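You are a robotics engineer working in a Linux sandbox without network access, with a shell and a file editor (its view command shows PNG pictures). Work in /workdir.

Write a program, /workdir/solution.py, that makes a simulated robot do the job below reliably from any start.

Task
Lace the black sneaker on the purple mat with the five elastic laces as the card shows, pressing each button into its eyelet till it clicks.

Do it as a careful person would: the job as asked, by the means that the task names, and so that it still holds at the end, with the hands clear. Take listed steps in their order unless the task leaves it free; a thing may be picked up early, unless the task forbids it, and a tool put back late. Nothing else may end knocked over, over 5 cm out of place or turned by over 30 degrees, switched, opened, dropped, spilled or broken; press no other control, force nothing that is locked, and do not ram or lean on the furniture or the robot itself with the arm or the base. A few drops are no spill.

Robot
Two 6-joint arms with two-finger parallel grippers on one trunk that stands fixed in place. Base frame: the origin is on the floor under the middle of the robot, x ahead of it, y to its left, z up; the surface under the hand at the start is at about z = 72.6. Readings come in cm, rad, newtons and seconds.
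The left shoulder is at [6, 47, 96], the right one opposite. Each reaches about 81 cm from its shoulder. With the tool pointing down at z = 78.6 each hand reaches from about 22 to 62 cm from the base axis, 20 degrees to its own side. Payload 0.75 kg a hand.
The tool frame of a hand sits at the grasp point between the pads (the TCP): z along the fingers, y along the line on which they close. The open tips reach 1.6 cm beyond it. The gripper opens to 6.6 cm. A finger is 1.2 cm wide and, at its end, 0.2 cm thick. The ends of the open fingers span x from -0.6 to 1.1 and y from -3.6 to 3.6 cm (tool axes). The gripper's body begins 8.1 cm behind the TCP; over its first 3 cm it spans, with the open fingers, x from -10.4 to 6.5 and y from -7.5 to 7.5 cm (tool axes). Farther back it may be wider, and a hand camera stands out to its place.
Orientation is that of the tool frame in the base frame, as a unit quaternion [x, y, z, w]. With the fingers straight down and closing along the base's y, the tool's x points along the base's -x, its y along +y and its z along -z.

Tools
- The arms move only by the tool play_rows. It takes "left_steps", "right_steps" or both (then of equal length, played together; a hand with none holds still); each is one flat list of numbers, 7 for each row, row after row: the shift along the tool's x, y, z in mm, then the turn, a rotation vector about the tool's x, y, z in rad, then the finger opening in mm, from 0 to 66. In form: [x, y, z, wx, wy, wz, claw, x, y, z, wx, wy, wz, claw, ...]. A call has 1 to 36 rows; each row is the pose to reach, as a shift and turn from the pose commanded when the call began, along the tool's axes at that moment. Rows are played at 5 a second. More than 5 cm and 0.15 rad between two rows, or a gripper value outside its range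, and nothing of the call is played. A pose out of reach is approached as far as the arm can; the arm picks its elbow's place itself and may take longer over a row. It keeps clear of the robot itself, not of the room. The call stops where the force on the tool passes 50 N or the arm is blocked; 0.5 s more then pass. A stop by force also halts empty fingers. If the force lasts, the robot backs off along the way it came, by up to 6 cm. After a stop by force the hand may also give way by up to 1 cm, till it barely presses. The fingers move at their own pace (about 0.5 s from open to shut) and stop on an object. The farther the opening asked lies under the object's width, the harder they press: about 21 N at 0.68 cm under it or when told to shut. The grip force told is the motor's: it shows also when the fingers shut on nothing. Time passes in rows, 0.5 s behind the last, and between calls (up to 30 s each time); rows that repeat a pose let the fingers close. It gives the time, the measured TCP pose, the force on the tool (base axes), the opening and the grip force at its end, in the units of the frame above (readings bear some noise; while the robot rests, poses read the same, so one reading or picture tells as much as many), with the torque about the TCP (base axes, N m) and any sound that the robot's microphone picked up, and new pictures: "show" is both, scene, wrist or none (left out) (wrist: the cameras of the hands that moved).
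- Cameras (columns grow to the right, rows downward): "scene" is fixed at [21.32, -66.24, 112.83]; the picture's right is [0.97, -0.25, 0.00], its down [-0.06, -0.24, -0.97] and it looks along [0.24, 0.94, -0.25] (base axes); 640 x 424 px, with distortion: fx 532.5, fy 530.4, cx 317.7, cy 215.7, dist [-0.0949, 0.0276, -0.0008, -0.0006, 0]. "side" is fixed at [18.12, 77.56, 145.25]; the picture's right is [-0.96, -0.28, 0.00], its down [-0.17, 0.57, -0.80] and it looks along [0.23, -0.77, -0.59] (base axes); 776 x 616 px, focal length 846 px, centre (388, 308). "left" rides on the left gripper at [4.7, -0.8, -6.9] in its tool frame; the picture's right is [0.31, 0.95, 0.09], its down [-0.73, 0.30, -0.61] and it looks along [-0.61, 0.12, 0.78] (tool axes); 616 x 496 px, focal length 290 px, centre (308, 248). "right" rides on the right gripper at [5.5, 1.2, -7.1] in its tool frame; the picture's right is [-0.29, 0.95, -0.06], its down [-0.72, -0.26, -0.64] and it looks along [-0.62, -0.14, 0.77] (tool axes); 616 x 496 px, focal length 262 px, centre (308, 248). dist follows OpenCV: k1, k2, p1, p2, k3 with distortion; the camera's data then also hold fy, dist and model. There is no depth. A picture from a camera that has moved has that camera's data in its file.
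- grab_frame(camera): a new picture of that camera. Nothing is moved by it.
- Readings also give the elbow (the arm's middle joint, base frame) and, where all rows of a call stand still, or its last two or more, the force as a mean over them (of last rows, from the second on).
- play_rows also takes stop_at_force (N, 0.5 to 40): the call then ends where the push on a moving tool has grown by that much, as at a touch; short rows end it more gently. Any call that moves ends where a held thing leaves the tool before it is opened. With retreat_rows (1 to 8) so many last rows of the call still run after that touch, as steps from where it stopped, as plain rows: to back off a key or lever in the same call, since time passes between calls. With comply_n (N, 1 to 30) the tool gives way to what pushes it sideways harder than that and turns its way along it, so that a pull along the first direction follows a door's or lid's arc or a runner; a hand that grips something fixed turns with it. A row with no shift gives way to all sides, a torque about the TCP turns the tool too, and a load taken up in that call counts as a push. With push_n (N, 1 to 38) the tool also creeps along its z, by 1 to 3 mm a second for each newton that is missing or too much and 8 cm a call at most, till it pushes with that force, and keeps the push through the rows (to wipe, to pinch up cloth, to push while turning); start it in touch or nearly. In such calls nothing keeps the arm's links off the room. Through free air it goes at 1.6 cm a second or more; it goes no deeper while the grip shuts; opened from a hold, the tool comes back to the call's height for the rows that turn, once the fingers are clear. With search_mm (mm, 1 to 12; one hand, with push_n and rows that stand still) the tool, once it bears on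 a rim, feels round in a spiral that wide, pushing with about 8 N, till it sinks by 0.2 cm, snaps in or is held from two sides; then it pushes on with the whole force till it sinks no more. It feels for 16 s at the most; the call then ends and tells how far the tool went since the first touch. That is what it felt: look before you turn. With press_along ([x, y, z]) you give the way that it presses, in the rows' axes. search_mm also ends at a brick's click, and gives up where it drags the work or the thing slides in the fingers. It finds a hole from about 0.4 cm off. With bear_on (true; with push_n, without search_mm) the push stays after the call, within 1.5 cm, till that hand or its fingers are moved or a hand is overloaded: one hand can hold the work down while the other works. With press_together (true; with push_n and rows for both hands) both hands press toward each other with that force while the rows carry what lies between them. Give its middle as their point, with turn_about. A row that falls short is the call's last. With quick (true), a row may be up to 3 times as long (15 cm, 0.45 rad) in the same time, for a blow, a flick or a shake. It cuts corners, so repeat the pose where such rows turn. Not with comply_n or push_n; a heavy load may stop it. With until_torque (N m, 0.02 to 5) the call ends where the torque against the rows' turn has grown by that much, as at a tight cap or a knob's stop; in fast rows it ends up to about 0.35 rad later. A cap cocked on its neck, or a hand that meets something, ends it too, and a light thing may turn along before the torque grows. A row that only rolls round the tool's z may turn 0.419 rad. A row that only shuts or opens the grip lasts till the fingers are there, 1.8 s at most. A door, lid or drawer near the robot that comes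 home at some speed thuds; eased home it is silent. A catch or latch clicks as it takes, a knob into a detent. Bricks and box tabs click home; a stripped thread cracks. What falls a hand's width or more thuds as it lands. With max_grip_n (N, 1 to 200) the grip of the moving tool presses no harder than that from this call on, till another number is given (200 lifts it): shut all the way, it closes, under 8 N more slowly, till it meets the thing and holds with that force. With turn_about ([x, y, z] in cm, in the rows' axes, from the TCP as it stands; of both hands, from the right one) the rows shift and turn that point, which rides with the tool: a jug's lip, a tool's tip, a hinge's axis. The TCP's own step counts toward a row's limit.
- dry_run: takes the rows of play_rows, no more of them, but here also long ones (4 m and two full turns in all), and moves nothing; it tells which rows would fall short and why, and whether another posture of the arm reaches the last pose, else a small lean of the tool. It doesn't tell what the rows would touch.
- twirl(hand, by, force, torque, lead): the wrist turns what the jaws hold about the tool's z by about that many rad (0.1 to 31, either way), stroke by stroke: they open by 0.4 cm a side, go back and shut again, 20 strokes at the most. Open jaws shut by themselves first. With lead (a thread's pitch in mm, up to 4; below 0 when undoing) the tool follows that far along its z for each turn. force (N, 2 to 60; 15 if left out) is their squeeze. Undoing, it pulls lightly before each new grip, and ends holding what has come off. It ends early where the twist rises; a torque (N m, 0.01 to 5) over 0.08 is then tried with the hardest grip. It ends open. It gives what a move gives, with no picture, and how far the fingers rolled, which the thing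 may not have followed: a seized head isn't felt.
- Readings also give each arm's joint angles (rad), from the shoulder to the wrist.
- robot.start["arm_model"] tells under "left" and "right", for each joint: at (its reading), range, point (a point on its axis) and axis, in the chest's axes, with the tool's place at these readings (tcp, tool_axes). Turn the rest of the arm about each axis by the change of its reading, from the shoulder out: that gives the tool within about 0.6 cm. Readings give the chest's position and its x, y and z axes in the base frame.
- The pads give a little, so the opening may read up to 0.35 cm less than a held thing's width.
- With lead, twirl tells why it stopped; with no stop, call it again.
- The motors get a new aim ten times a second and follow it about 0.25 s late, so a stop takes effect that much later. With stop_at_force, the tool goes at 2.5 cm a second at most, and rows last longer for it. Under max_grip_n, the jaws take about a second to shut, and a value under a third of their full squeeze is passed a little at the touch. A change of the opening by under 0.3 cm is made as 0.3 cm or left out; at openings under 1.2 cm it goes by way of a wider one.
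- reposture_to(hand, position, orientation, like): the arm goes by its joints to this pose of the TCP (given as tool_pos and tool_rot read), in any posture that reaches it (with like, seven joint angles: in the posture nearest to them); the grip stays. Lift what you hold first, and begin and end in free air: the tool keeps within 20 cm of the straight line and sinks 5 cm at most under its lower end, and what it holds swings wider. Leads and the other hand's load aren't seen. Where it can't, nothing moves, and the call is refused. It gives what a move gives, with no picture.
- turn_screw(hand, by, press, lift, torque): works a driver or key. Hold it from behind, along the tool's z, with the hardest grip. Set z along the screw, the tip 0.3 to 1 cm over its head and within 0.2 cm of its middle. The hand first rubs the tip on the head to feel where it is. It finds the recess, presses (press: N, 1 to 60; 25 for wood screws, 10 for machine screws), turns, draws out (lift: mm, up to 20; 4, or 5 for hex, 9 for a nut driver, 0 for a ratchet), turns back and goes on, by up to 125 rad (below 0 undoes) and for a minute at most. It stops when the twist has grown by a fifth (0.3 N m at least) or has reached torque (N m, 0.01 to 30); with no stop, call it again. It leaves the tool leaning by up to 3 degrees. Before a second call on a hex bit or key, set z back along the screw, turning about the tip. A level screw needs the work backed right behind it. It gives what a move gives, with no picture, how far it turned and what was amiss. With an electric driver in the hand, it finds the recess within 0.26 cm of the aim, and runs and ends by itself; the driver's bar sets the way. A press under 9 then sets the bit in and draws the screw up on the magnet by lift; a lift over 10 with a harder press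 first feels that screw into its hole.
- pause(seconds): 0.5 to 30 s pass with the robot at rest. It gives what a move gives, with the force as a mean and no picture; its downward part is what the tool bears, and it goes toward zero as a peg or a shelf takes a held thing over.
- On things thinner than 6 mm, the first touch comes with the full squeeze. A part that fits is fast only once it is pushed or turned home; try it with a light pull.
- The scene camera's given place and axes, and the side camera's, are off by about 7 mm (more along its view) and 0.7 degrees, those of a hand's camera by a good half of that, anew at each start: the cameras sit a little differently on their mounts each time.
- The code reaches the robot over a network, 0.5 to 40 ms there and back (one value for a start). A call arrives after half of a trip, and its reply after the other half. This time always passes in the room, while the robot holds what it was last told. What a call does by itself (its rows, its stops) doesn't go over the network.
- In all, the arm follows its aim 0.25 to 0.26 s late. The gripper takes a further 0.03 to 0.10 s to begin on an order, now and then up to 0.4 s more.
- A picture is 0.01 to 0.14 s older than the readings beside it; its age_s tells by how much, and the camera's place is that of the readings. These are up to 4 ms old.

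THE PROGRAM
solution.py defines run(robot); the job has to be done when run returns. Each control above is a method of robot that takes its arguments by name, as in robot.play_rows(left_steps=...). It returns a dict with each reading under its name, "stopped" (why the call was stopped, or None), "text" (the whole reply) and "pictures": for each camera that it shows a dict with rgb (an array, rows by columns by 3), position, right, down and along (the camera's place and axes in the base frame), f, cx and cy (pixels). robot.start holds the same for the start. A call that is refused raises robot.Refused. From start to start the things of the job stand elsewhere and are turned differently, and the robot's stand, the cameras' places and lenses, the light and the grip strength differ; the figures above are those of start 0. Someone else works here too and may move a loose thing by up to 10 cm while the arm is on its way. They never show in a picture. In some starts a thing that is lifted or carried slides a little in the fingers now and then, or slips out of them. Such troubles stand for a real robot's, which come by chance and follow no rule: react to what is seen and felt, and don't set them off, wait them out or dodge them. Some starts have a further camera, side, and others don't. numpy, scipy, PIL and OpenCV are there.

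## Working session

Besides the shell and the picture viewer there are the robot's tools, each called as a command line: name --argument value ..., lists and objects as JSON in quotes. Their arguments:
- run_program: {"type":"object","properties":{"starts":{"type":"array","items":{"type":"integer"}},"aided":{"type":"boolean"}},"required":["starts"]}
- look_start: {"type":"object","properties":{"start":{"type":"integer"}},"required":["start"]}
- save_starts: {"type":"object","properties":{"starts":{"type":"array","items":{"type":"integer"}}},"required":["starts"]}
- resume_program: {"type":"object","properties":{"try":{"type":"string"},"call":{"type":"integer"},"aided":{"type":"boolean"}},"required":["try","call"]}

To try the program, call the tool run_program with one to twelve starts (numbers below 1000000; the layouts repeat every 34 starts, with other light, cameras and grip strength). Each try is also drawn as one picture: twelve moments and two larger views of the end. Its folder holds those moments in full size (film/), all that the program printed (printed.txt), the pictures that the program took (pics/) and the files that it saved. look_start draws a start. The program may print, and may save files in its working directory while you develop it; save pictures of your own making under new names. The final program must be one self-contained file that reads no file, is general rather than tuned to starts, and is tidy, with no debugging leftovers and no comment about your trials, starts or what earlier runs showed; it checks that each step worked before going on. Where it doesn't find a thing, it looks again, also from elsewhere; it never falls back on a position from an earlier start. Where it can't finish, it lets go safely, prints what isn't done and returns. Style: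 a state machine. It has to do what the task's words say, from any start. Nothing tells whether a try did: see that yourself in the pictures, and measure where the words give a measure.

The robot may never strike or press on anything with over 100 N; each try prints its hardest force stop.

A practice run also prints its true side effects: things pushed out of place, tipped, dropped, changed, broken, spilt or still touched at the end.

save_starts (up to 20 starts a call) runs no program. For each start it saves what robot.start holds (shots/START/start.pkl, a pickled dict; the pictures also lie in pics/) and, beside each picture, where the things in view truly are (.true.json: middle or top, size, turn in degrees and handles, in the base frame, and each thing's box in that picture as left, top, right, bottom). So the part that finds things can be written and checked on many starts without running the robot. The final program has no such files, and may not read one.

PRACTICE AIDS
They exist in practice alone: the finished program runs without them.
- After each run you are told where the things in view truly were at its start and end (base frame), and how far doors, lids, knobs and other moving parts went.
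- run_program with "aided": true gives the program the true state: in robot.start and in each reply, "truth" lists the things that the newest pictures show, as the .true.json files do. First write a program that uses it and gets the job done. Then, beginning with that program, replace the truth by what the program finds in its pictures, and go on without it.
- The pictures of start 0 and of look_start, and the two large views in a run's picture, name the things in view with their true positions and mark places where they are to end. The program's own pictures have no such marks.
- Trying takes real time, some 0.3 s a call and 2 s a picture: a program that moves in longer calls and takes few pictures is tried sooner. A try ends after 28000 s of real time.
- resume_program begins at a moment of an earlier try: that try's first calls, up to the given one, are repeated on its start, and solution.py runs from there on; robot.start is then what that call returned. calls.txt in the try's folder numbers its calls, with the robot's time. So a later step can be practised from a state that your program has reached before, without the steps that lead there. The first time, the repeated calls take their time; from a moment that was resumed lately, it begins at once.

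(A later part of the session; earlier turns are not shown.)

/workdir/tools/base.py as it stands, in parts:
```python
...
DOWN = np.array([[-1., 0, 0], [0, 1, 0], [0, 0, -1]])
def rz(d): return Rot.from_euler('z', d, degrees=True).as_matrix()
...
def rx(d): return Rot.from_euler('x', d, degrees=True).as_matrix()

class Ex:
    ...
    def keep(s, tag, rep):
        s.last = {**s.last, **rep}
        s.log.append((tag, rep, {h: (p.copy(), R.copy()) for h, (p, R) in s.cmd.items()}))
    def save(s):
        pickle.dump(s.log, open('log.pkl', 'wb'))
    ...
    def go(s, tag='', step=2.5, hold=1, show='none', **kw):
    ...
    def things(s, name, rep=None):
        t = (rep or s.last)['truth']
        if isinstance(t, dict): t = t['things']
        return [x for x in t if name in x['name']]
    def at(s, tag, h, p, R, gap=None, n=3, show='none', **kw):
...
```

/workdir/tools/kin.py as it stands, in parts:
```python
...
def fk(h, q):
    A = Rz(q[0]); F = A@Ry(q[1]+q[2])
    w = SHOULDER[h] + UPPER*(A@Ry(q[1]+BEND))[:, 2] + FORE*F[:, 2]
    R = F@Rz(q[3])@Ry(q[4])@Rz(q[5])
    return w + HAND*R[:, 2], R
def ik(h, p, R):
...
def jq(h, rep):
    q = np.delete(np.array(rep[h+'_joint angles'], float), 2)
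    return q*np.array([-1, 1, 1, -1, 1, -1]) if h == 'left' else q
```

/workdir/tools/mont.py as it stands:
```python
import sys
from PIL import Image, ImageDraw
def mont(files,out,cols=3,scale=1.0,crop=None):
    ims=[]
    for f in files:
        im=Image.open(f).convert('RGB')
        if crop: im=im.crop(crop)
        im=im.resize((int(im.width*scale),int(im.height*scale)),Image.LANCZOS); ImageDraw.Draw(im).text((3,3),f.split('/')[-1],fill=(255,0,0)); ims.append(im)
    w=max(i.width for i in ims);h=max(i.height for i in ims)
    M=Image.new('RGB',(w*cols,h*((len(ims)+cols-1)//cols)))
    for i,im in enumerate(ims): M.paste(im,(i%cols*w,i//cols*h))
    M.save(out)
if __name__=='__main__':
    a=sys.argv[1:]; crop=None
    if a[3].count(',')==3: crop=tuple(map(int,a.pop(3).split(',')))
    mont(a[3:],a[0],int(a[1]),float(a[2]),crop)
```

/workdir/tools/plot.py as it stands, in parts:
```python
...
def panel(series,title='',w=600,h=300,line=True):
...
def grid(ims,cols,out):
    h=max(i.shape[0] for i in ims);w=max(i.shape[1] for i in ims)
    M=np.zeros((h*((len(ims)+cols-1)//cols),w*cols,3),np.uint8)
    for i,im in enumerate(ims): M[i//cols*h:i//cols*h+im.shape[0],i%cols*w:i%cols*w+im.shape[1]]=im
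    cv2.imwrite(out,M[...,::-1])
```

View /workdir/view/a.png

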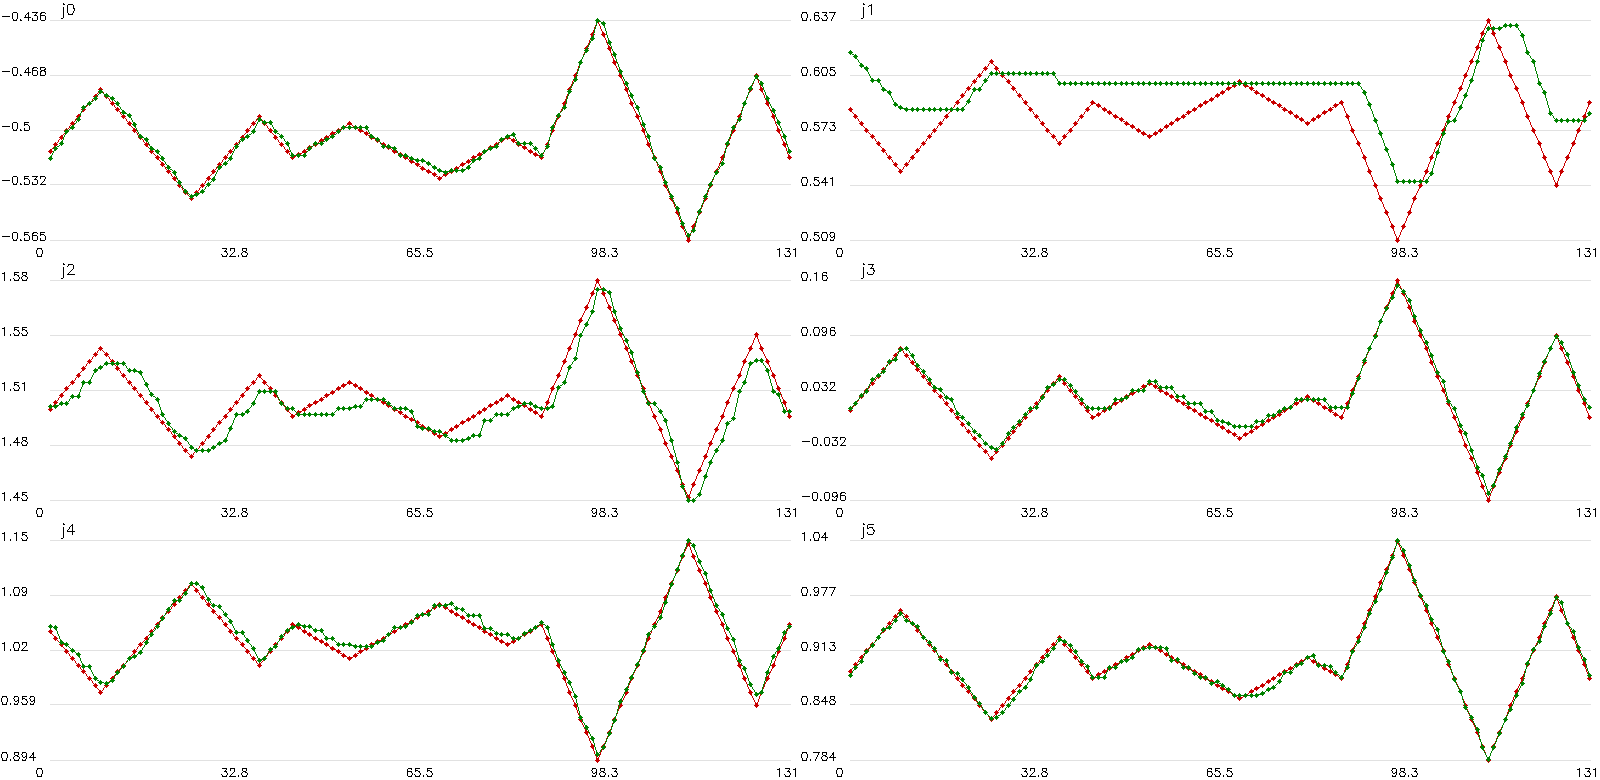

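```bash
cd /workdir; python3 - <<'E'
import sys; sys.path.insert(0,'tools')
import pickle, numpy as np
from kin import *; from plot import *
np.set_printoptions(precision=4,suppress=True,linewidth=170)
L=pickle.load(open('runs/004_start0/log.pkl','rb'))
C=[];Q=[];T=[]
def jac(h,q):
    p0,R0=fk(h,q);J=np.zeros((6,6))
    for j in range(6):
        d=np.zeros(6);d[j]=1e-5;p,R=fk(h,q+d);J[:3,j]=(p-p0)/1e-3;J[3:,j]=Rot.from_matrix(R@R0.T).as_rotvec()/1e-5
    return J
for tag,rep,cmd in L:
    if tag=='j':
        C.append(ik('left',*cmd['left']));Q.append(jq('left',rep));T.append(jac('left',Q[-1]).T@np.r_[rep['left_contact_force'],rep['left_wrist_torque']])
C,Q,T=map(np.array,(C,Q,T))
n=np.arange(len(C))
dC=np.sign(np.diff(C,axis=0,prepend=C[:1]))*0.003
k=[np.polyfit(T[:,j],(C-Q)[:,j],1) for j in range(6)]; print([(round(1/a,1),round(b,4)) for a,b in k])
grid([panel([(n,(C-Q)[:,j]),(n,dC[:,j]),(n,np.polyval(k[j],T[:,j]))],f'j{j}',w=800,h=260) for j in range(6)],2,'view/a.png')
E
P=runs/004_start0/pics; python3 tools/mont.py view/b.png 3 1 $P/0{06,11,16}_left.png || ls $P
```

```text
[(np.float64(-250.8), np.float64(-0.0009)), (np.float64(252.2), np.float64(-0.0189)), (np.float64(-508.8), np.float64(0.0036)), (np.float64(-61.0), np.float64(-0.0042)), (np.float64(557.1), np.float64(-0.0044)), (np.float64(-21.8), np.float64(0.0008))]
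000_left.json
000_left.png
000_right.json
000_right.png
000_scene.json
000_scene.png
000_side.json
000_side.png
007_left.json
007_left.png
013_left.json
013_left.png
018_left.json
018_left.pngTraceback (most recent call last):
  File "/workdir/tools/mont.py", line 16, in <module>
    mont(a[3:],a[0],int(a[1]),float(a[2]),crop)
    ~~~~^^^^^^^^^^^^^^^^^^^^^^^^^^^^^^^^^^^^^^^
  File "/workdir/tools/mont.py", line 6, in mont
    im=Image.open(f).convert('RGB')
       ~~~~~~~~~~^^^
    fp = builtins.open(filename, "rb")
FileNotFoundError: [Errno 2] No such file or directory: 'runs/004_start0/pics/006_left.png'
```

View /workdir/view/a.png

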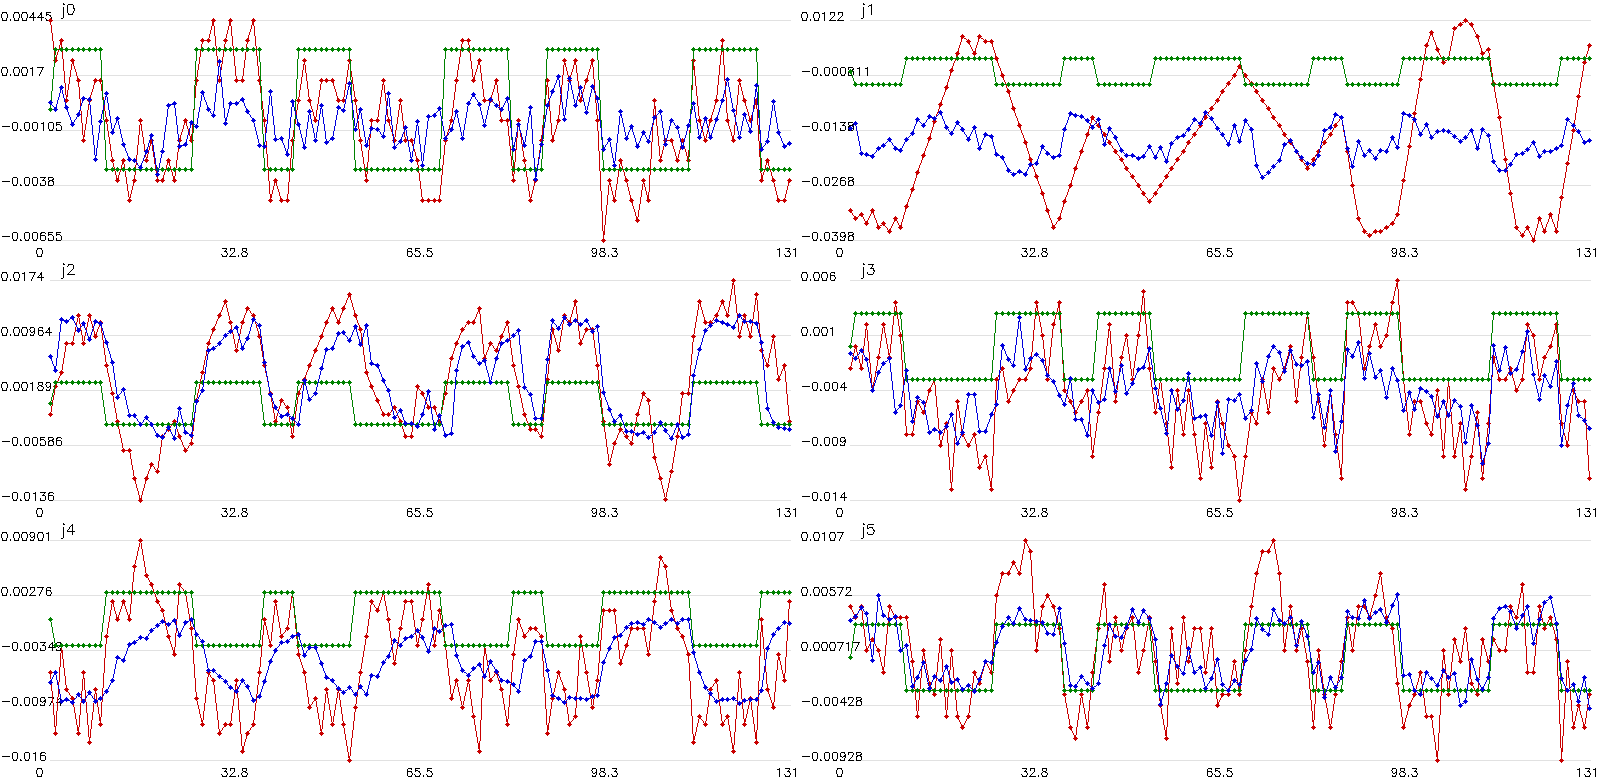

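```bash
cd /workdir; P=runs/004_start0/pics; python3 tools/mont.py view/b.png 3 1 $P/0{07,13,18}_left.png
```

```text
(no output)
```

View /workdir/view/b.png

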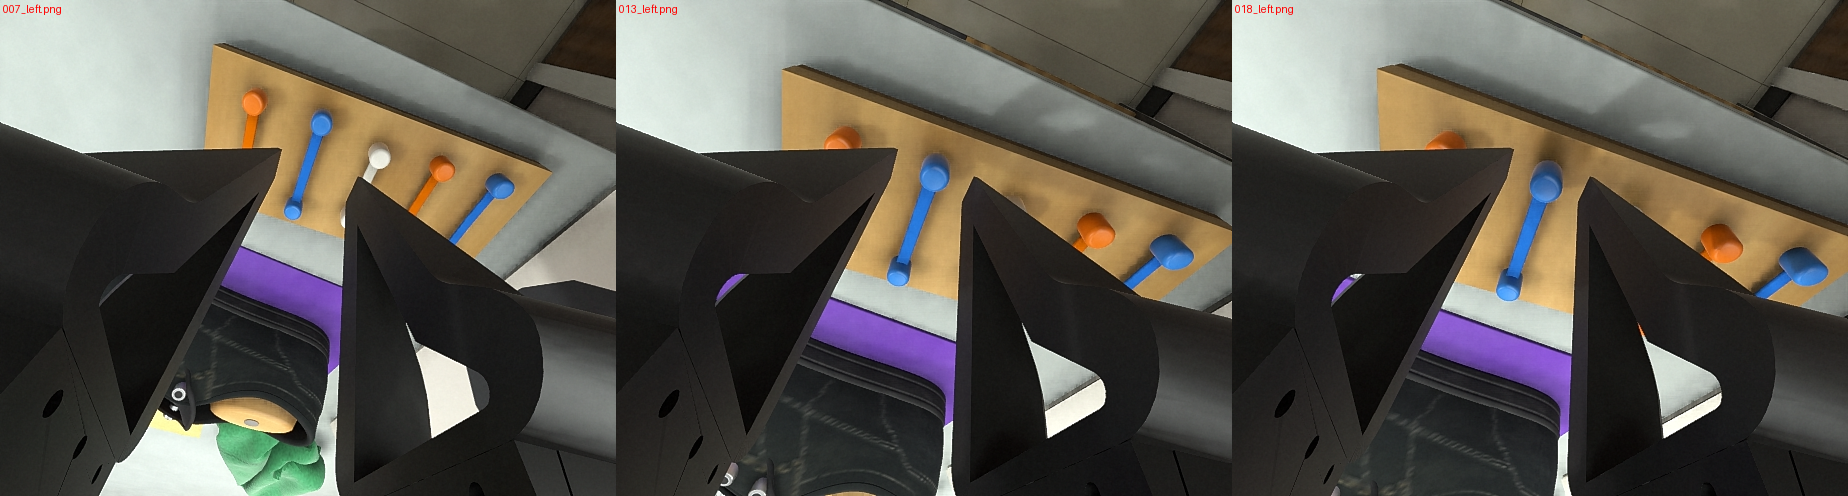

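```bash
cd /workdir; cat > tools/e3.py <<'E'
def tr(e, name):
    for t in e.things(name): print('   ', {k: v for k, v in t.items() if k not in ('size', 'box')})
def trb(e):
    for t in e.things('blue'):
        if t['centre'][0] < 54: print('   ', {k: v for k, v in t.items() if k not in ('size', 'box')})
def run(robot):
    e = Ex(robot)
    try:
        b = np.array([47.6, 23.4, 75.4])
        R = rz(-80)@DOWN
        e.go('r', right=([35, -20, 100], DOWN, 66))
        e.at('a', 'left', b+[0, 0, 8], R, 25, n=0)
        e.at('b', 'left', b+[0, 0, 3], R, 25, n=1)
        e.at('c', 'left', b+[0, 0, 0.8], R, 25, show='wrist')
        e.go('shut', left=(None, None, 0), hold=3, show='wrist'); trb(e)
        for i in range(8):
            e.go('up', left=(e.cmd['left'][0]+[0, 0, [2.2, 0.7, 0.7, 1, 1, 2, 2, 4][i]],), show='wrist', step=0.6); trb(e)
        e.keep('side', robot.grab_frame(camera='side'))
        e.keep('scene', robot.grab_frame(camera='scene'))
        e.go('wait', left=(None,), hold=15, show='wrist'); trb(e)
        e.go('tilt', left=(None, rx(-40)@R), show='wrist'); trb(e)
        e.keep('side', robot.grab_frame(camera='side'))
        e.go('tilt', left=(e.cmd['left'][0]+[-4,-10,3], rx(-40)@R), right=([34,-2,88], rx(70)@rz(90)@DOWN, 66), show='both'); trb(e)
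        e.go('tilt', left=(None, rx(20)@R), right=(None,), show='both'); trb(e)
    finally:
        e.save()
E
cat tools/kin.py tools/base.py tools/e3.py > solution.py
```

```text
(no output)
```

run_program --starts '[0]' --aided true

```text
start 0: the program ran to its end; ended at 35 s after 23 calls; force stops 0; side effects: blue lace a is still touched; picture: runs/005_start0/film.png
truly, at the start (base frame, cm): white elastic lace middle [51.5, 21.3, 74.7]; white lace button middle [51.2, 23.3, 74.5], turned -80.0 degrees; white lace button middle [51.9, 19.2, 74.5], turned -80.0 degrees; orange elastic lace middle [44.6, 20.1, 74.7]; orange lace button middle [44.2, 22.6, 74.5], turned -80.0 degrees; orange lace button middle [45.1, 17.6, 74.5], turned -80.0 degrees; orange elastic lace middle [55.0, 21.9, 74.7]; orange lace button middle [54.6, 24.4, 74.5], turned -80.0 degrees; orange lace button middle [55.4, 19.3, 74.5], turned -80.0 degrees; blue elastic lace middle [58.4, 22.4, 74.7]; blue lace button middle [58.0, 25.1, 74.5], turned -80.0 degrees; blue lace button middle [58.9, 19.8, 74.5], turned -80.0 degrees; blue elastic lace middle [48.1, 20.7, 74.7]; blue lace button middle [47.6, 23.4, 74.5], turned -80.0 degrees; blue lace button middle [48.5, 18.0, 74.5], turned -80.0 degrees; lasted sneaker middle [44.9, 2.5, 77.9], turned -178.0 degrees
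truly, at the end (base frame, cm): white elastic lace middle [50.8, 22.2, 74.7]; white lace button middle [50.5, 24.3, 74.5], turned -83.0 degrees; white lace button middle [51.1, 20.1, 74.5], turned -83.0 degrees; orange elastic lace middle [43.9, 21.3, 74.7]; orange lace button middle [43.5, 23.8, 74.5], turned -83.0 degrees; orange lace button middle [44.2, 18.8, 74.5], turned -82.0 degrees; orange elastic lace middle [54.3, 22.6, 74.7]; orange lace button middle [54.0, 25.1, 74.5], turned -83.0 degrees; orange lace button middle [54.6, 20.1, 74.5], turned -83.0 degrees; blue elastic lace middle [57.8, 23.0, 74.6]; blue lace button middle [57.4, 25.7, 74.5], turned -83.0 degrees; blue lace button middle [58.1, 20.3, 74.5], turned -83.0 degrees; blue elastic lace middle [43.7, 13.7, 88.6]; blue lace button middle [43.7, 13.8, 91.1], turned -80.0 degrees; blue lace button middle [43.7, 13.7, 86.1], turned 117.0 degrees; lasted sneaker middle [44.9, 2.5, 77.9], turned -178.0 degrees
: 117.0, 'tilt': 179, 'foot_top_z': [80.1, 82.0]}
[19] wait t=26.2 left pos [47.4  23.53 87.75] err [-0.28  0.26 -1.94] rerr [1.2 2.1 0.1] F [-0.2, -0.6, -6.9] gap 0.96 g 20.7 stop None
    {'name': 'blue elastic lace', 'centre': [47.4, 23.5, 83.6], 'corners': [[47.4, 23.5, 80.8], [47.4, 23.5, 80.8], [47.4, 23.5, 86.3], [47.4, 23.5, 86.3]], 'top_z': 86.3}
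    {'name': 'blue lace button', 'centre': [47.4, 23.5, 86.0], 'yaw': -80.0, 'tilt': 2, 'foot_top_z': [85.1, 87.0]}
    {'name': 'blue lace button', 'centre': [47.4, 23.5, 81.1], 'yaw': 117.0, 'tilt': 180, 'foot_top_z': [80.1, 82.0]}
[20] tilt t=28.1 left pos [47.61 23.3  88.65] err [-0.07  0.03 -1.04] rerr [ 0.7  1.1 -0.3] F [10.6, -3.1, -2.3] gap 0.96 g 21.1 stop None
    {'name': 'blue elastic lace', 'centre': [47.6, 22.4, 84.8], 'corners': [[47.6, 22.4, 82.1], [47.6, 22.4, 87.5], [47.6, 22.4, 87.5], [47.6, 22.4, 82.1]], 'top_z': 87.5}
    {'name': 'blue lace button', 'centre': [47.6, 22.2, 87.3], 'yaw': -77.0, 'tilt': 39, 'foot_top_z': [86.2, 88.5]}
    {'name': 'blue lace button', 'centre': [47.6, 22.4, 82.3], 'yaw': 117.0, 'tilt': 180, 'foot_top_z': [81.4, 83.3]}
[22] tilt t=32.2 left pos [43.33 13.57 90.82] err [-0.35  0.3  -1.87] rerr [ 1.3  2.1 -0.1] F [1.2, 0.7, -6.3] gap 0.96 g 20.7 stop None
[22] tilt t=32.2 right pos [33.58 -2.04 88.69] err [-0.42 -0.04  0.69] rerr [ 0.3 -0.3  0.2] F [-7.2, -6.2, 5.3] gap 6.6 g 0.0 stop None
    {'name': 'blue elastic lace', 'centre': [43.3, 12.7, 86.9], 'corners': [[43.3, 12.6, 89.6], [43.3, 12.6, 89.6], [43.3, 12.7, 84.2], [43.3, 12.7, 84.2]], 'top_z': 89.6}
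    {'name': 'blue lace button', 'centre': [43.3, 12.5, 89.4], 'yaw': -76.0, 'tilt': 39, 'foot_top_z': [88.3, 90.6]}
    {'name': 'blue lace button', 'centre': [43.3, 12.7, 84.4], 'yaw': 117.0, 'tilt': 180, 'foot_top_z': [83.5, 85.4]}
[23] tilt t=34.7 left pos [43.73 13.37 92.77] err [0.05 0.1  0.08] rerr [ 0.1 -0.2 -0.1] F [-14.5, 15.1, -4.2] gap 0.96 g 21.3 stop None
[23] tilt t=34.7 right pos [33.59 -2.04 88.7 ] err [-0.41 -0.04  0.7 ] rerr [ 0.5 -0.4  0. ] F [-6.6, -5.4, 4.4] gap 6.6 g 0.0 stop None
    {'name': 'blue elastic lace', 'centre': [43.7, 13.7, 88.6], 'corners': [[43.7, 13.8, 91.3], [43.7, 13.7, 85.9], [43.7, 13.7, 85.9], [43.7, 13.8, 91.3]], 'top_z': 91.3}
    {'name': 'blue lace button', 'centre': [43.7, 13.8, 91.1], 'yaw': -80.0, 'tilt': 20, 'foot_top_z': [90.0, 92.2]}
    {'name': 'blue lace button', 'centre': [43.7, 13.7, 86.1], 'yaw': 117.0, 'tilt': 179, 'foot_top_z': [85.2, 87.1]}
```

```bash
cd /workdir; D=$(ls -d runs/* | tail -1); cut -c1-220 $D/printed.txt | sed -n '8,$p'; ls $D/pics/*.png | tr '\n' ' '; python3 tools/mont.py view/a.png 4 1.4 150,50,450,400 $(ls $D/pics/*_left.png | sed 1d | head -12)
```

```text
[8] shut t=11.2 left pos [47.58 23.4  76.23] err [-0.1   0.13  0.14] rerr [0.1 0.2 0.1] F [-9.8, 6.4, 3.8] gap 0.96 g 20.8 stop None
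    {'name': 'blue elastic lace', 'centre': [48.1, 20.7, 74.6], 'corners': [[47.6, 23.3, 74.7], [48.5, 18.0, 74.7], [48.5, 18.0, 74.7], [47.6, 23.3, 74.7]], 'top_z': 74.7}
    {'name': 'blue lace button', 'centre': [47.6, 23.3, 74.5], 'yaw': -80.0, 'tilt': 0, 'foot_top_z': [73.5, 75.4]}
    {'name': 'blue lace button', 'centre': [48.5, 18.0, 74.5], 'yaw': -80.0, 'tilt': 0, 'foot_top_z': [73.5, 75.4]}
[9] up t=12.7 left pos [47.03 23.75 76.36] err [-0.65  0.48 -1.93] rerr [1.1 2.1 0.1] F [-0.5, -0.5, -6.9] gap 0.96 g 21.0 stop None
    {'name': 'blue elastic lace', 'centre': [47.4, 21.0, 74.7], 'corners': [[47.0, 23.7, 74.9], [47.9, 18.4, 74.7], [47.9, 18.4, 74.7], [47.0, 23.7, 74.9]], 'top_z': 74.9}
    {'name': 'blue lace button', 'centre': [47.0, 23.7, 74.7], 'yaw': -80.0, 'tilt': 2, 'foot_top_z': [73.7, 75.6]}
    {'name': 'blue lace button', 'centre': [47.9, 18.4, 74.5], 'yaw': -80.0, 'tilt': 0, 'foot_top_z': [73.5, 75.4]}
[10] up t=13.9 left pos [47.04 23.72 76.99] err [-0.64  0.45 -2.  ] rerr [1.1 2.1 0.1] F [-1.2, -0.2, -7.2] gap 0.96 g 21.2 stop None
    {'name': 'blue elastic lace', 'centre': [47.4, 21.0, 75.1], 'corners': [[47.0, 23.7, 75.5], [47.9, 18.4, 74.7], [47.9, 18.4, 74.7], [47.0, 23.7, 75.5]], 'top_z': 75.5}
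    {'name': 'blue lace button', 'centre': [47.0, 23.7, 75.3], 'yaw': -80.0, 'tilt': 2, 'foot_top_z': [74.3, 76.3]}
    {'name': 'blue lace button', 'centre': [47.9, 18.4, 74.5], 'yaw': -80.0, 'tilt': 0, 'foot_top_z': [73.5, 75.4]}
[11] up t=15.0 left pos [47.03 23.75 77.8 ] err [-0.65  0.48 -1.89] rerr [1.1 2.1 0.1] F [-1.0, -0.5, -6.5] gap 0.96 g 20.9 stop None
    {'name': 'blue elastic lace', 'centre': [47.4, 21.1, 75.6], 'corners': [[47.0, 23.7, 76.3], [47.9, 18.5, 74.8], [47.9, 18.5, 74.8], [47.0, 23.7, 76.3]], 'top_z': 76.3}
    {'name': 'blue lace button', 'centre': [47.0, 23.7, 76.1], 'yaw': -80.0, 'tilt': 2, 'foot_top_z': [75.1, 77.1]}
    {'name': 'blue lace button', 'centre': [47.9, 18.5, 74.6], 'yaw': -80.0, 'tilt': 12, 'foot_top_z': [73.5, 75.6]}
[12] up t=16.1 left pos [47.04 23.72 78.78] err [-0.64  0.45 -1.91] rerr [1.1 2.1 0.1] F [-1.3, 1.2, -7.7] gap 0.96 g 20.9 stop None
    {'name': 'blue elastic lace', 'centre': [47.4, 21.2, 76.1], 'corners': [[47.0, 23.7, 77.3], [47.8, 18.8, 74.8], [47.8, 18.8, 74.8], [47.0, 23.7, 77.3]], 'top_z': 77.3}
    {'name': 'blue lace button', 'centre': [47.0, 23.7, 77.1], 'yaw': -80.0, 'tilt': 2, 'foot_top_z': [76.1, 78.1]}
    {'name': 'blue lace button', 'centre': [47.8, 18.7, 74.6], 'yaw': -81.0, 'tilt': 14, 'foot_top_z': [73.6, 75.7]}
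[13] up t=17.2 left pos [47.13 23.67 79.78] err [-0.55  0.4  -1.91] rerr [1.1 2.1 0.1] F [-0.5, -0.1, -6.2] gap 0.96 g 21.2 stop None
    {'name': 'blue elastic lace', 'centre': [47.3, 21.5, 76.6], 'corners': [[47.1, 23.6, 78.3], [47.6, 19.4, 74.9], [47.6, 19.4, 74.9], [47.1, 23.6, 78.3]], 'top_z': 78.3}
    {'name': 'blue lace button', 'centre': [47.1, 23.6, 78.1], 'yaw': -80.0, 'tilt': 2, 'foot_top_z': [77.1, 79.0]}
    {'name': 'blue lace button', 'centre': [47.6, 19.3, 74.7], 'yaw': -82.0, 'tilt': 19, 'foot_top_z': [73.6, 75.8]}
[14] up t=18.8 left pos [47.1  23.7  81.77] err [-0.58  0.43 -1.92] rerr [1.1 2.1 0.1] F [-0.5, -0.2, -6.8] gap 0.96 g 21.1 stop None
    {'name': 'blue elastic lace', 'centre': [47.1, 23.4, 77.6], 'corners': [[47.1, 23.2, 74.9], [47.1, 23.2, 74.9], [47.0, 23.7, 80.3], [47.0, 23.7, 80.3]], 'top_z': 80.3}
    {'name': 'blue lace button', 'centre': [47.0, 23.7, 80.1], 'yaw': -80.0, 'tilt': 2, 'foot_top_z': [79.1, 81.1]}
    {'name': 'blue lace button', 'centre': [47.1, 23.0, 74.9], 'yaw': 153.0, 'tilt': 103, 'foot_top_z': [74.0, 75.8]}
[15] up t=20.3 left pos [47.21 23.65 83.81] err [-0.47  0.38 -1.88] rerr [1.1 2.1 0.1] F [-0.7, 0.4, -6.8] gap 0.96 g 20.9 stop None
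    {'name': 'blue elastic lace', 'centre': [47.1, 23.6, 79.6], 'corners': [[47.1, 23.6, 76.9], [47.2, 23.6, 82.3], [47.2, 23.6, 82.3], [47.1, 23.6, 76.9]], 'top_z': 82.3}
    {'name': 'blue lace button', 'centre': [47.1, 23.6, 82.1], 'yaw': -80.0, 'tilt': 2, 'foot_top_z': [81.1, 83.1]}
    {'name': 'blue lace button', 'centre': [47.1, 23.6, 77.1], 'yaw': 117.0, 'tilt': 172, 'foot_top_z': [76.1, 78.2]}
[16] up t=22.4 left pos [47.4  23.53 87.74] err [-0.28  0.26 -1.95] rerr [1.2 2.1 0.1] F [-0.5, 0.1, -6.8] gap 0.96 g 20.6 stop None
    {'name': 'blue elastic lace', 'centre': [47.4, 23.5, 83.5], 'corners': [[47.4, 23.5, 80.8], [47.4, 23.5, 86.3], [47.4, 23.5, 86.3], [47.4, 23.5, 80.8]], 'top_z': 86.3}
    {'name': 'blue lace button', 'centre': [47.4, 23.5, 86.0], 'yaw': -80.0, 'tilt': 2, 'foot_top_z': [85.1, 87.0]}
    {'name': 'blue lace button', 'centre': [47.4, 23.5, 81.1], 'yaw': 117.0, 'tilt': 179, 'foot_top_z': [80.1, 82.0]}
[19] wait t=26.2 left pos [47.4  23.53 87.75] err [-0.28  0.26 -1.94] rerr [1.2 2.1 0.1] F [-0.2, -0.6, -6.9] gap 0.96 g 20.7 stop None
    {'name': 'blue elastic lace', 'centre': [47.4, 23.5, 83.6], 'corners': [[47.4, 23.5, 80.8], [47.4, 23.5, 80.8], [47.4, 23.5, 86.3], [47.4, 23.5, 86.3]], 'top_z': 86.3}
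    {'name': 'blue lace button', 'centre': [47.4, 23.5, 86.0], 'yaw': -80.0, 'tilt': 2, 'foot_top_z': [85.1, 87.0]}
    {'name': 'blue lace button', 'centre': [47.4, 23.5, 81.1], 'yaw': 117.0, 'tilt': 180, 'foot_top_z': [80.1, 82.0]}
[20] tilt t=28.1 left pos [47.61 23.3  88.65] err [-0.07  0.03 -1.04] rerr [ 0.7  1.1 -0.3] F [10.6, -3.1, -2.3] gap 0.96 g 21.1 stop None
    {'name': 'blue elastic lace', 'centre': [47.6, 22.4, 84.8], 'corners': [[47.6, 22.4, 82.1], [47.6, 22.4, 87.5], [47.6, 22.4, 87.5], [47.6, 22.4, 82.1]], 'top_z': 87.5}
    {'name': 'blue lace button', 'centre': [47.6, 22.2, 87.3], 'yaw': -77.0, 'tilt': 39, 'foot_top_z': [86.2, 88.5]}
    {'name': 'blue lace button', 'centre': [47.6, 22.4, 82.3], 'yaw': 117.0, 'tilt': 180, 'foot_top_z': [81.4, 83.3]}
[22] tilt t=32.2 left pos [43.33 13.57 90.82] err [-0.35  0.3  -1.87] rerr [ 1.3  2.1 -0.1] F [1.2, 0.7, -6.3] gap 0.96 g 20.7 stop None
[22] tilt t=32.2 right pos [33.58 -2.04 88.69] err [-0.42 -0.04  0.69] rerr [ 0.3 -0.3  0.2] F [-7.2, -6.2, 5.3] gap 6.6 g 0.0 stop None
    {'name': 'blue elastic lace', 'centre': [43.3, 12.7, 86.9], 'corners': [[43.3, 12.6, 89.6], [43.3, 12.6, 89.6], [43.3, 12.7, 84.2], [43.3, 12.7, 84.2]], 'top_z': 89.6}
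    {'name': 'blue lace button', 'centre': [43.3, 12.5, 89.4], 'yaw': -76.0, 'tilt': 39, 'foot_top_z': [88.3, 90.6]}
    {'name': 'blue lace button', 'centre': [43.3, 12.7, 84.4], 'yaw': 117.0, 'tilt': 180, 'foot_top_z': [83.5, 85.4]}
[23] tilt t=34.7 left pos [43.73 13.37 92.77] err [0.05 0.1  0.08] rerr [ 0.1 -0.2 -0.1] F [-14.5, 15.1, -4.2] gap 0.96 g 21.3 stop None
[23] tilt t=34.7 right pos [33.59 -2.04 88.7 ] err [-0.41 -0.04  0.7 ] rerr [ 0.5 -0.4  0. ] F [-6.6, -5.4, 4.4] gap 6.6 g 0.0 stop None
    {'name': 'blue elastic lace', 'centre': [43.7, 13.7, 88.6], 'corners': [[43.7, 13.8, 91.3], [43.7, 13.7, 85.9], [43.7, 13.7, 85.9], [43.7, 13.8, 91.3]], 'top_z': 91.3}
    {'name': 'blue lace button', 'centre': [43.7, 13.8, 91.1], 'yaw': -80.0, 'tilt': 20, 'foot_top_z': [90.0, 92.2]}
    {'name': 'blue lace button', 'centre': [43.7, 13.7, 86.1], 'yaw': 117.0, 'tilt': 179, 'foot_top_z': [85.2, 87.1]}
runs/005_start0/pics/000_left.png runs/005_start0/pics/000_right.png runs/005_start0/pics/000_scene.png runs/005_start0/pics/000_side.png runs/005_start0/pics/008_left.png runs/005_start0/pics/009_left.png runs/005_start0/pics/011_left.png runs/005_start0/pics/012_left.png runs/005_start0/pics/013_left.png runs/005_start0/pics/014_left.png runs/005_start0/pics/015_left.png runs/005_start0/pics/017_left.png runs/005_start0/pics/018_left.png runs/005_start0/pics/019_left.png runs/005_start0/pics/021_side.png runs/005_start0/pics/022_scene.png runs/005_start0/pics/023_left.png runs/005_start0/pics/024_left.png runs/005_start0/pics/026_side.png runs/005_start0/pics/027_left.png runs/005_start0/pics/027_right.png runs/005_start0/pics/027_scene.png runs/005_start0/pics/028_left.png runs/005_start0/pics/028_right.png runs/005_start0/pics/028_scene.png 
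```

View /workdir/view/a.png

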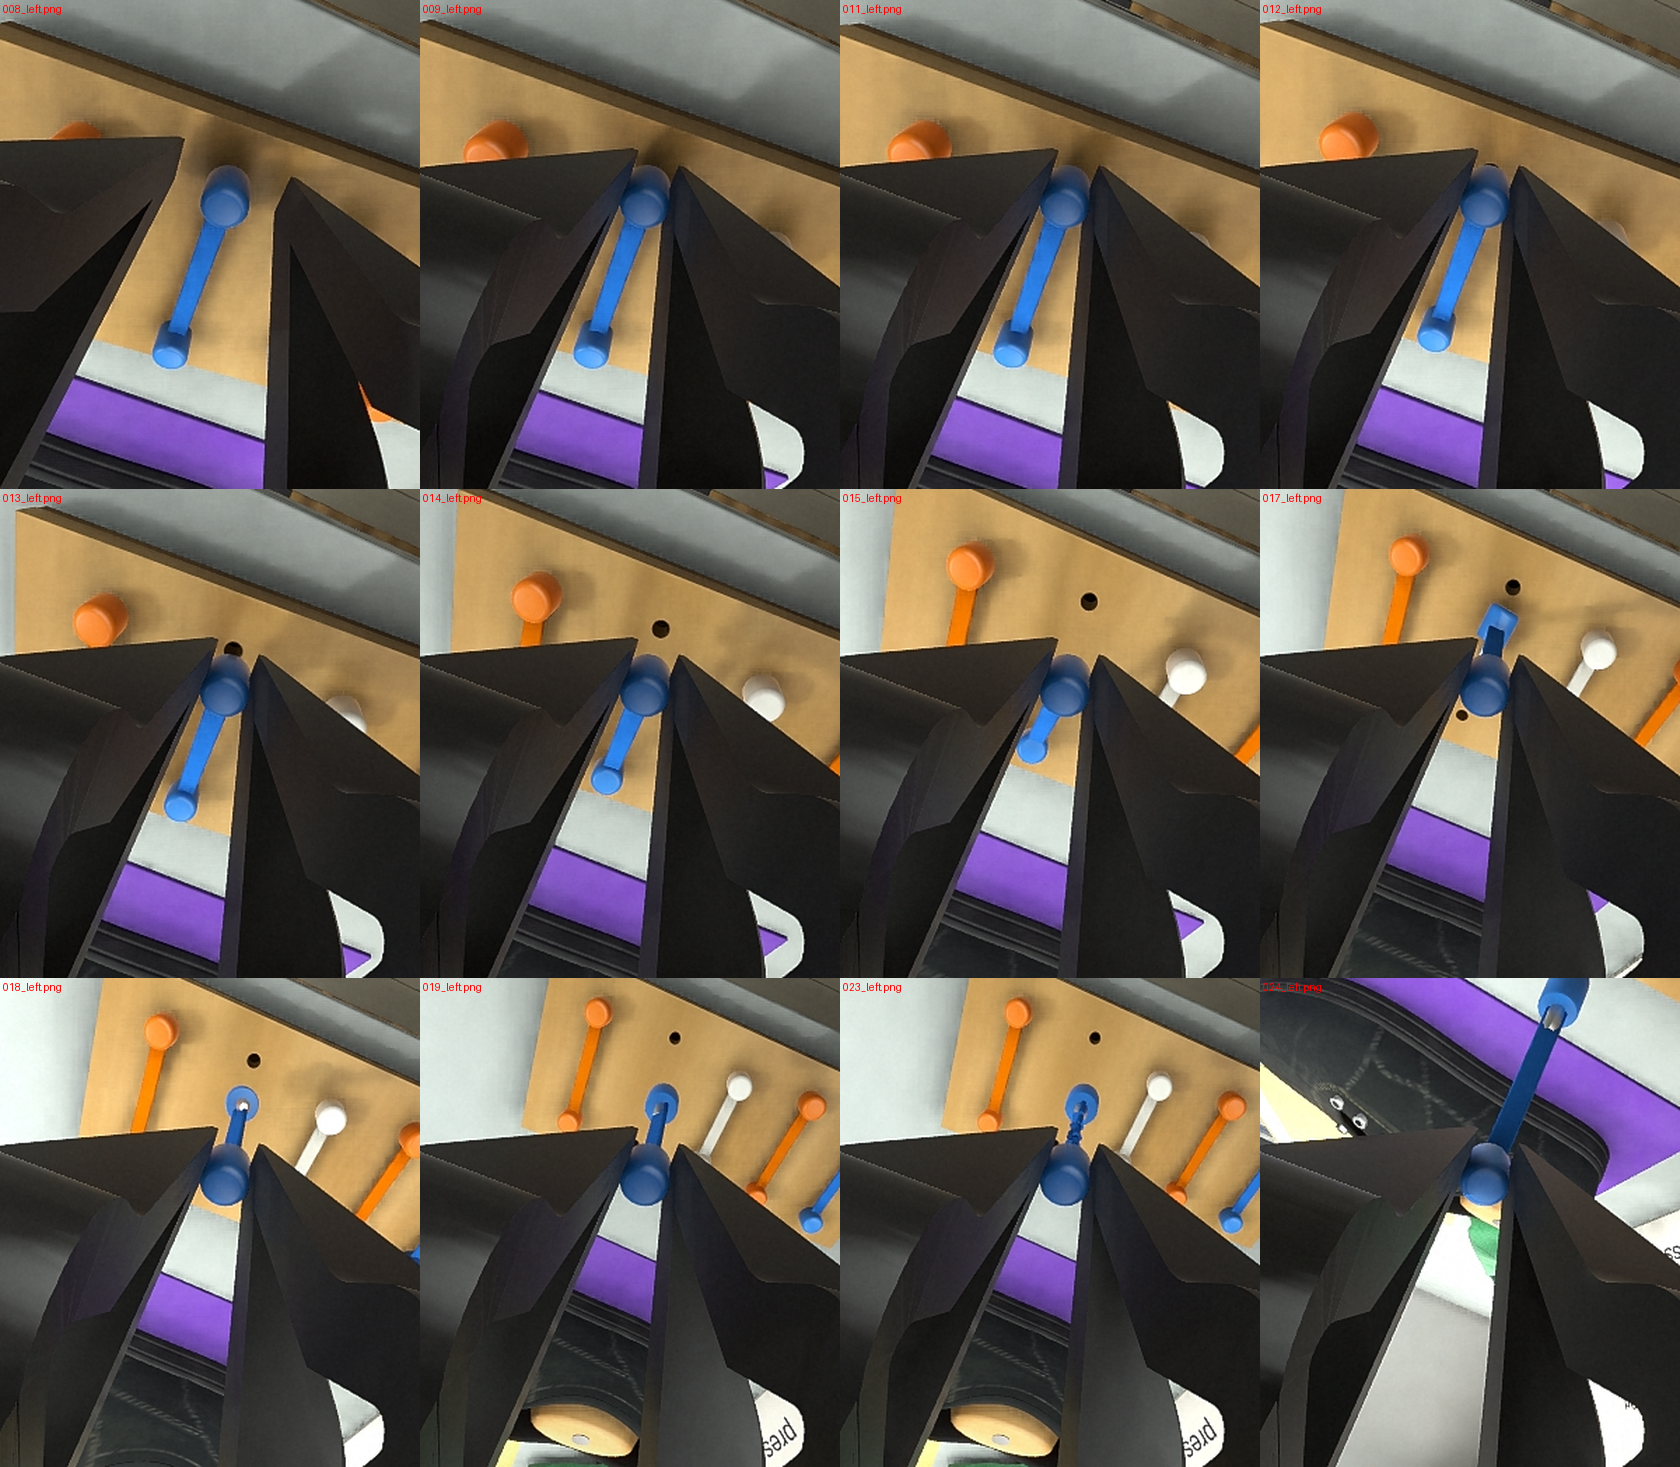

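```bash
cd /workdir; P=runs/005_start0/pics; python3 - <<'E'
from PIL import Image
P='runs/005_start0/pics/'
a=Image.open(P+'027_right.png'); b=Image.open(P+'028_right.png'); c=Image.open(P+'024_left.png')
M=Image.new('RGB',(1848,496)); M.paste(a,(0,0)); M.paste(b,(616,0)); M.paste(c,(1232,0)); M.save('view/a.png')
E
```

```text
(no output)
```

View /workdir/view/a.png

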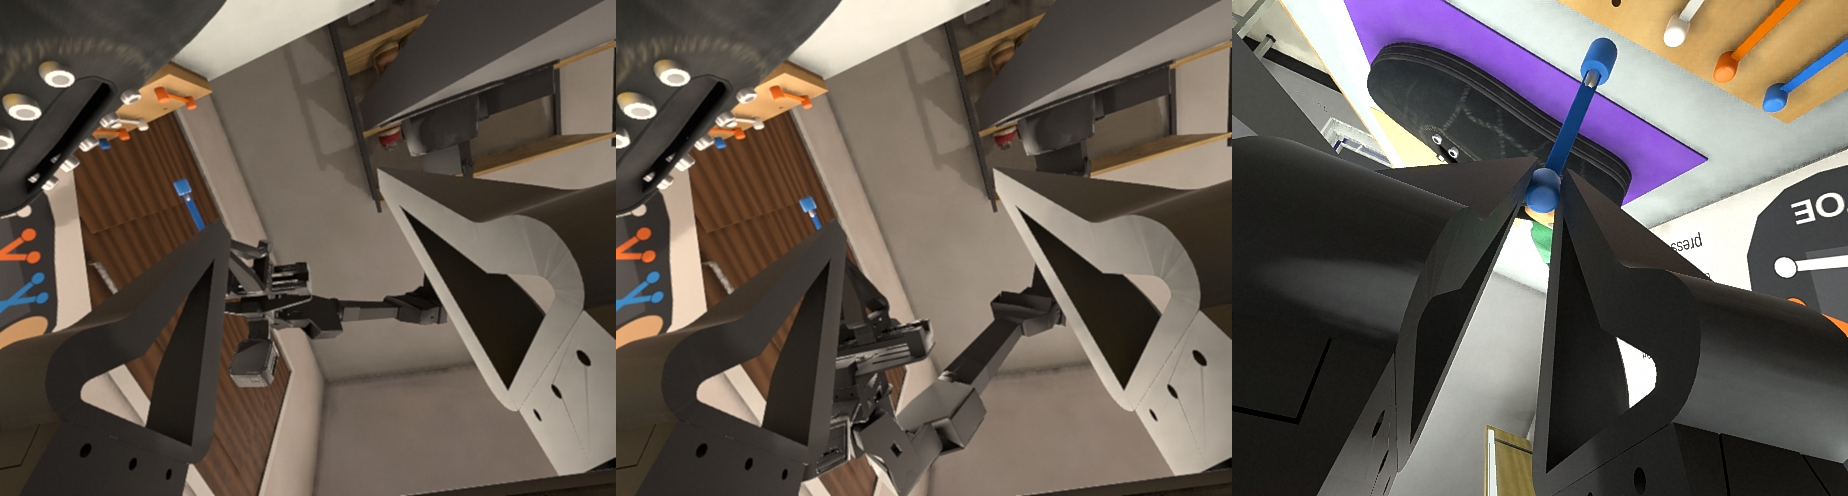

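```bash
cd /workdir; cat > tools/e4.py <<'E'
def aim(z, x):
    z = np.array(z, float); z /= np.linalg.norm(z); x = np.array(x, float); x = x-z*(x@z); x /= np.linalg.norm(x)
    return np.c_[x, np.cross(z, x), z]
def run(robot):
    e = Ex(robot)
    t = e.things('sneaker')[0]
    S = rz(t['yaw']+180); c = np.array(t['centre'])
    try:
        e.go('park', left=([33, 30, 100], DOWN, 66), right=([33, -30, 100], DOWN, 66))
        for h, s in (('left', 1), ('right', -1)):
            for k, (pos, z, x) in enumerate([
                ((1, 3*s, 13), (0.3, -0.5*s, -0.8), (-1, 0, 0)),
                ((2, 2*s, 9), (0.3, -0.5*s, -0.8), (-1, 0, 0)),
                ((3, 3*s, 7.5), (0.3, -0.5*s, -0.8), (-1, 0, 0)),
                ((-1, 3*s, 6), (0.3, -0.5*s, -0.8), (-1, 0, 0)),
                ((-1, 3*s, 6.5), (0.3, -0.5*s, -0.8), (-1, -s, 0)),
                ((1, 3.5*s, 6.5), (0.3, -0.5*s, -0.8), (-0.2, -s, 0)),
                ((2, 2*s, 8.5), (0.3, -0.5*s, -0.8), (-0.2, -s, 0)),
                ((2, 1*s, 8.5), (0.3, -0.8*s, -0.5), (0, -s, 1)),
                ((3, 4*s, 7), (0.2, -0.9*s, -0.35), (0, -s, 1)),
                ((0, 3*s, 7), (0.3, -0.5*s, -0.8), (-1, 0, 0)),
                ((1, 2*s, 8), (0.3, -0.5*s, -0.8), (-0.3, s, 0)),
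                ((1, 0*s, 7.5), (0.3, -0.6*s, -0.7), (0, s, 0)),
                ((1, 3*s, 13), (0.3, -0.5*s, -0.8), (-1, 0, 0)),
                ]):
                p = c+S@np.array(pos, float); R = S@aim(z, x)
                q = ik(h, p, R)
                if q is None or q[2] < 0.35: print('skip', h, k); continue
                e.go(f'v{k}', **{h: (p+[0, 0, 1], R, 66)}, show='wrist', hold=2)
            e.go('park', **{h: ([33, 30*s, 100], DOWN, 66)})
        for h, s in (('left', 1), ('right', -1)):
            e.go('cal', **{h: ([40, -25 if s < 0 else 24, 90], DOWN, 66)}, show='wrist')
            for g in (50, 35, 22, 12, 0):
                e.go('cal', **{h: (None, None, g)}, show='wrist', hold=2)
    finally:
        e.save()
E
cat tools/kin.py tools/base.py tools/e4.py > solution.py
```

```text
(no output)
```

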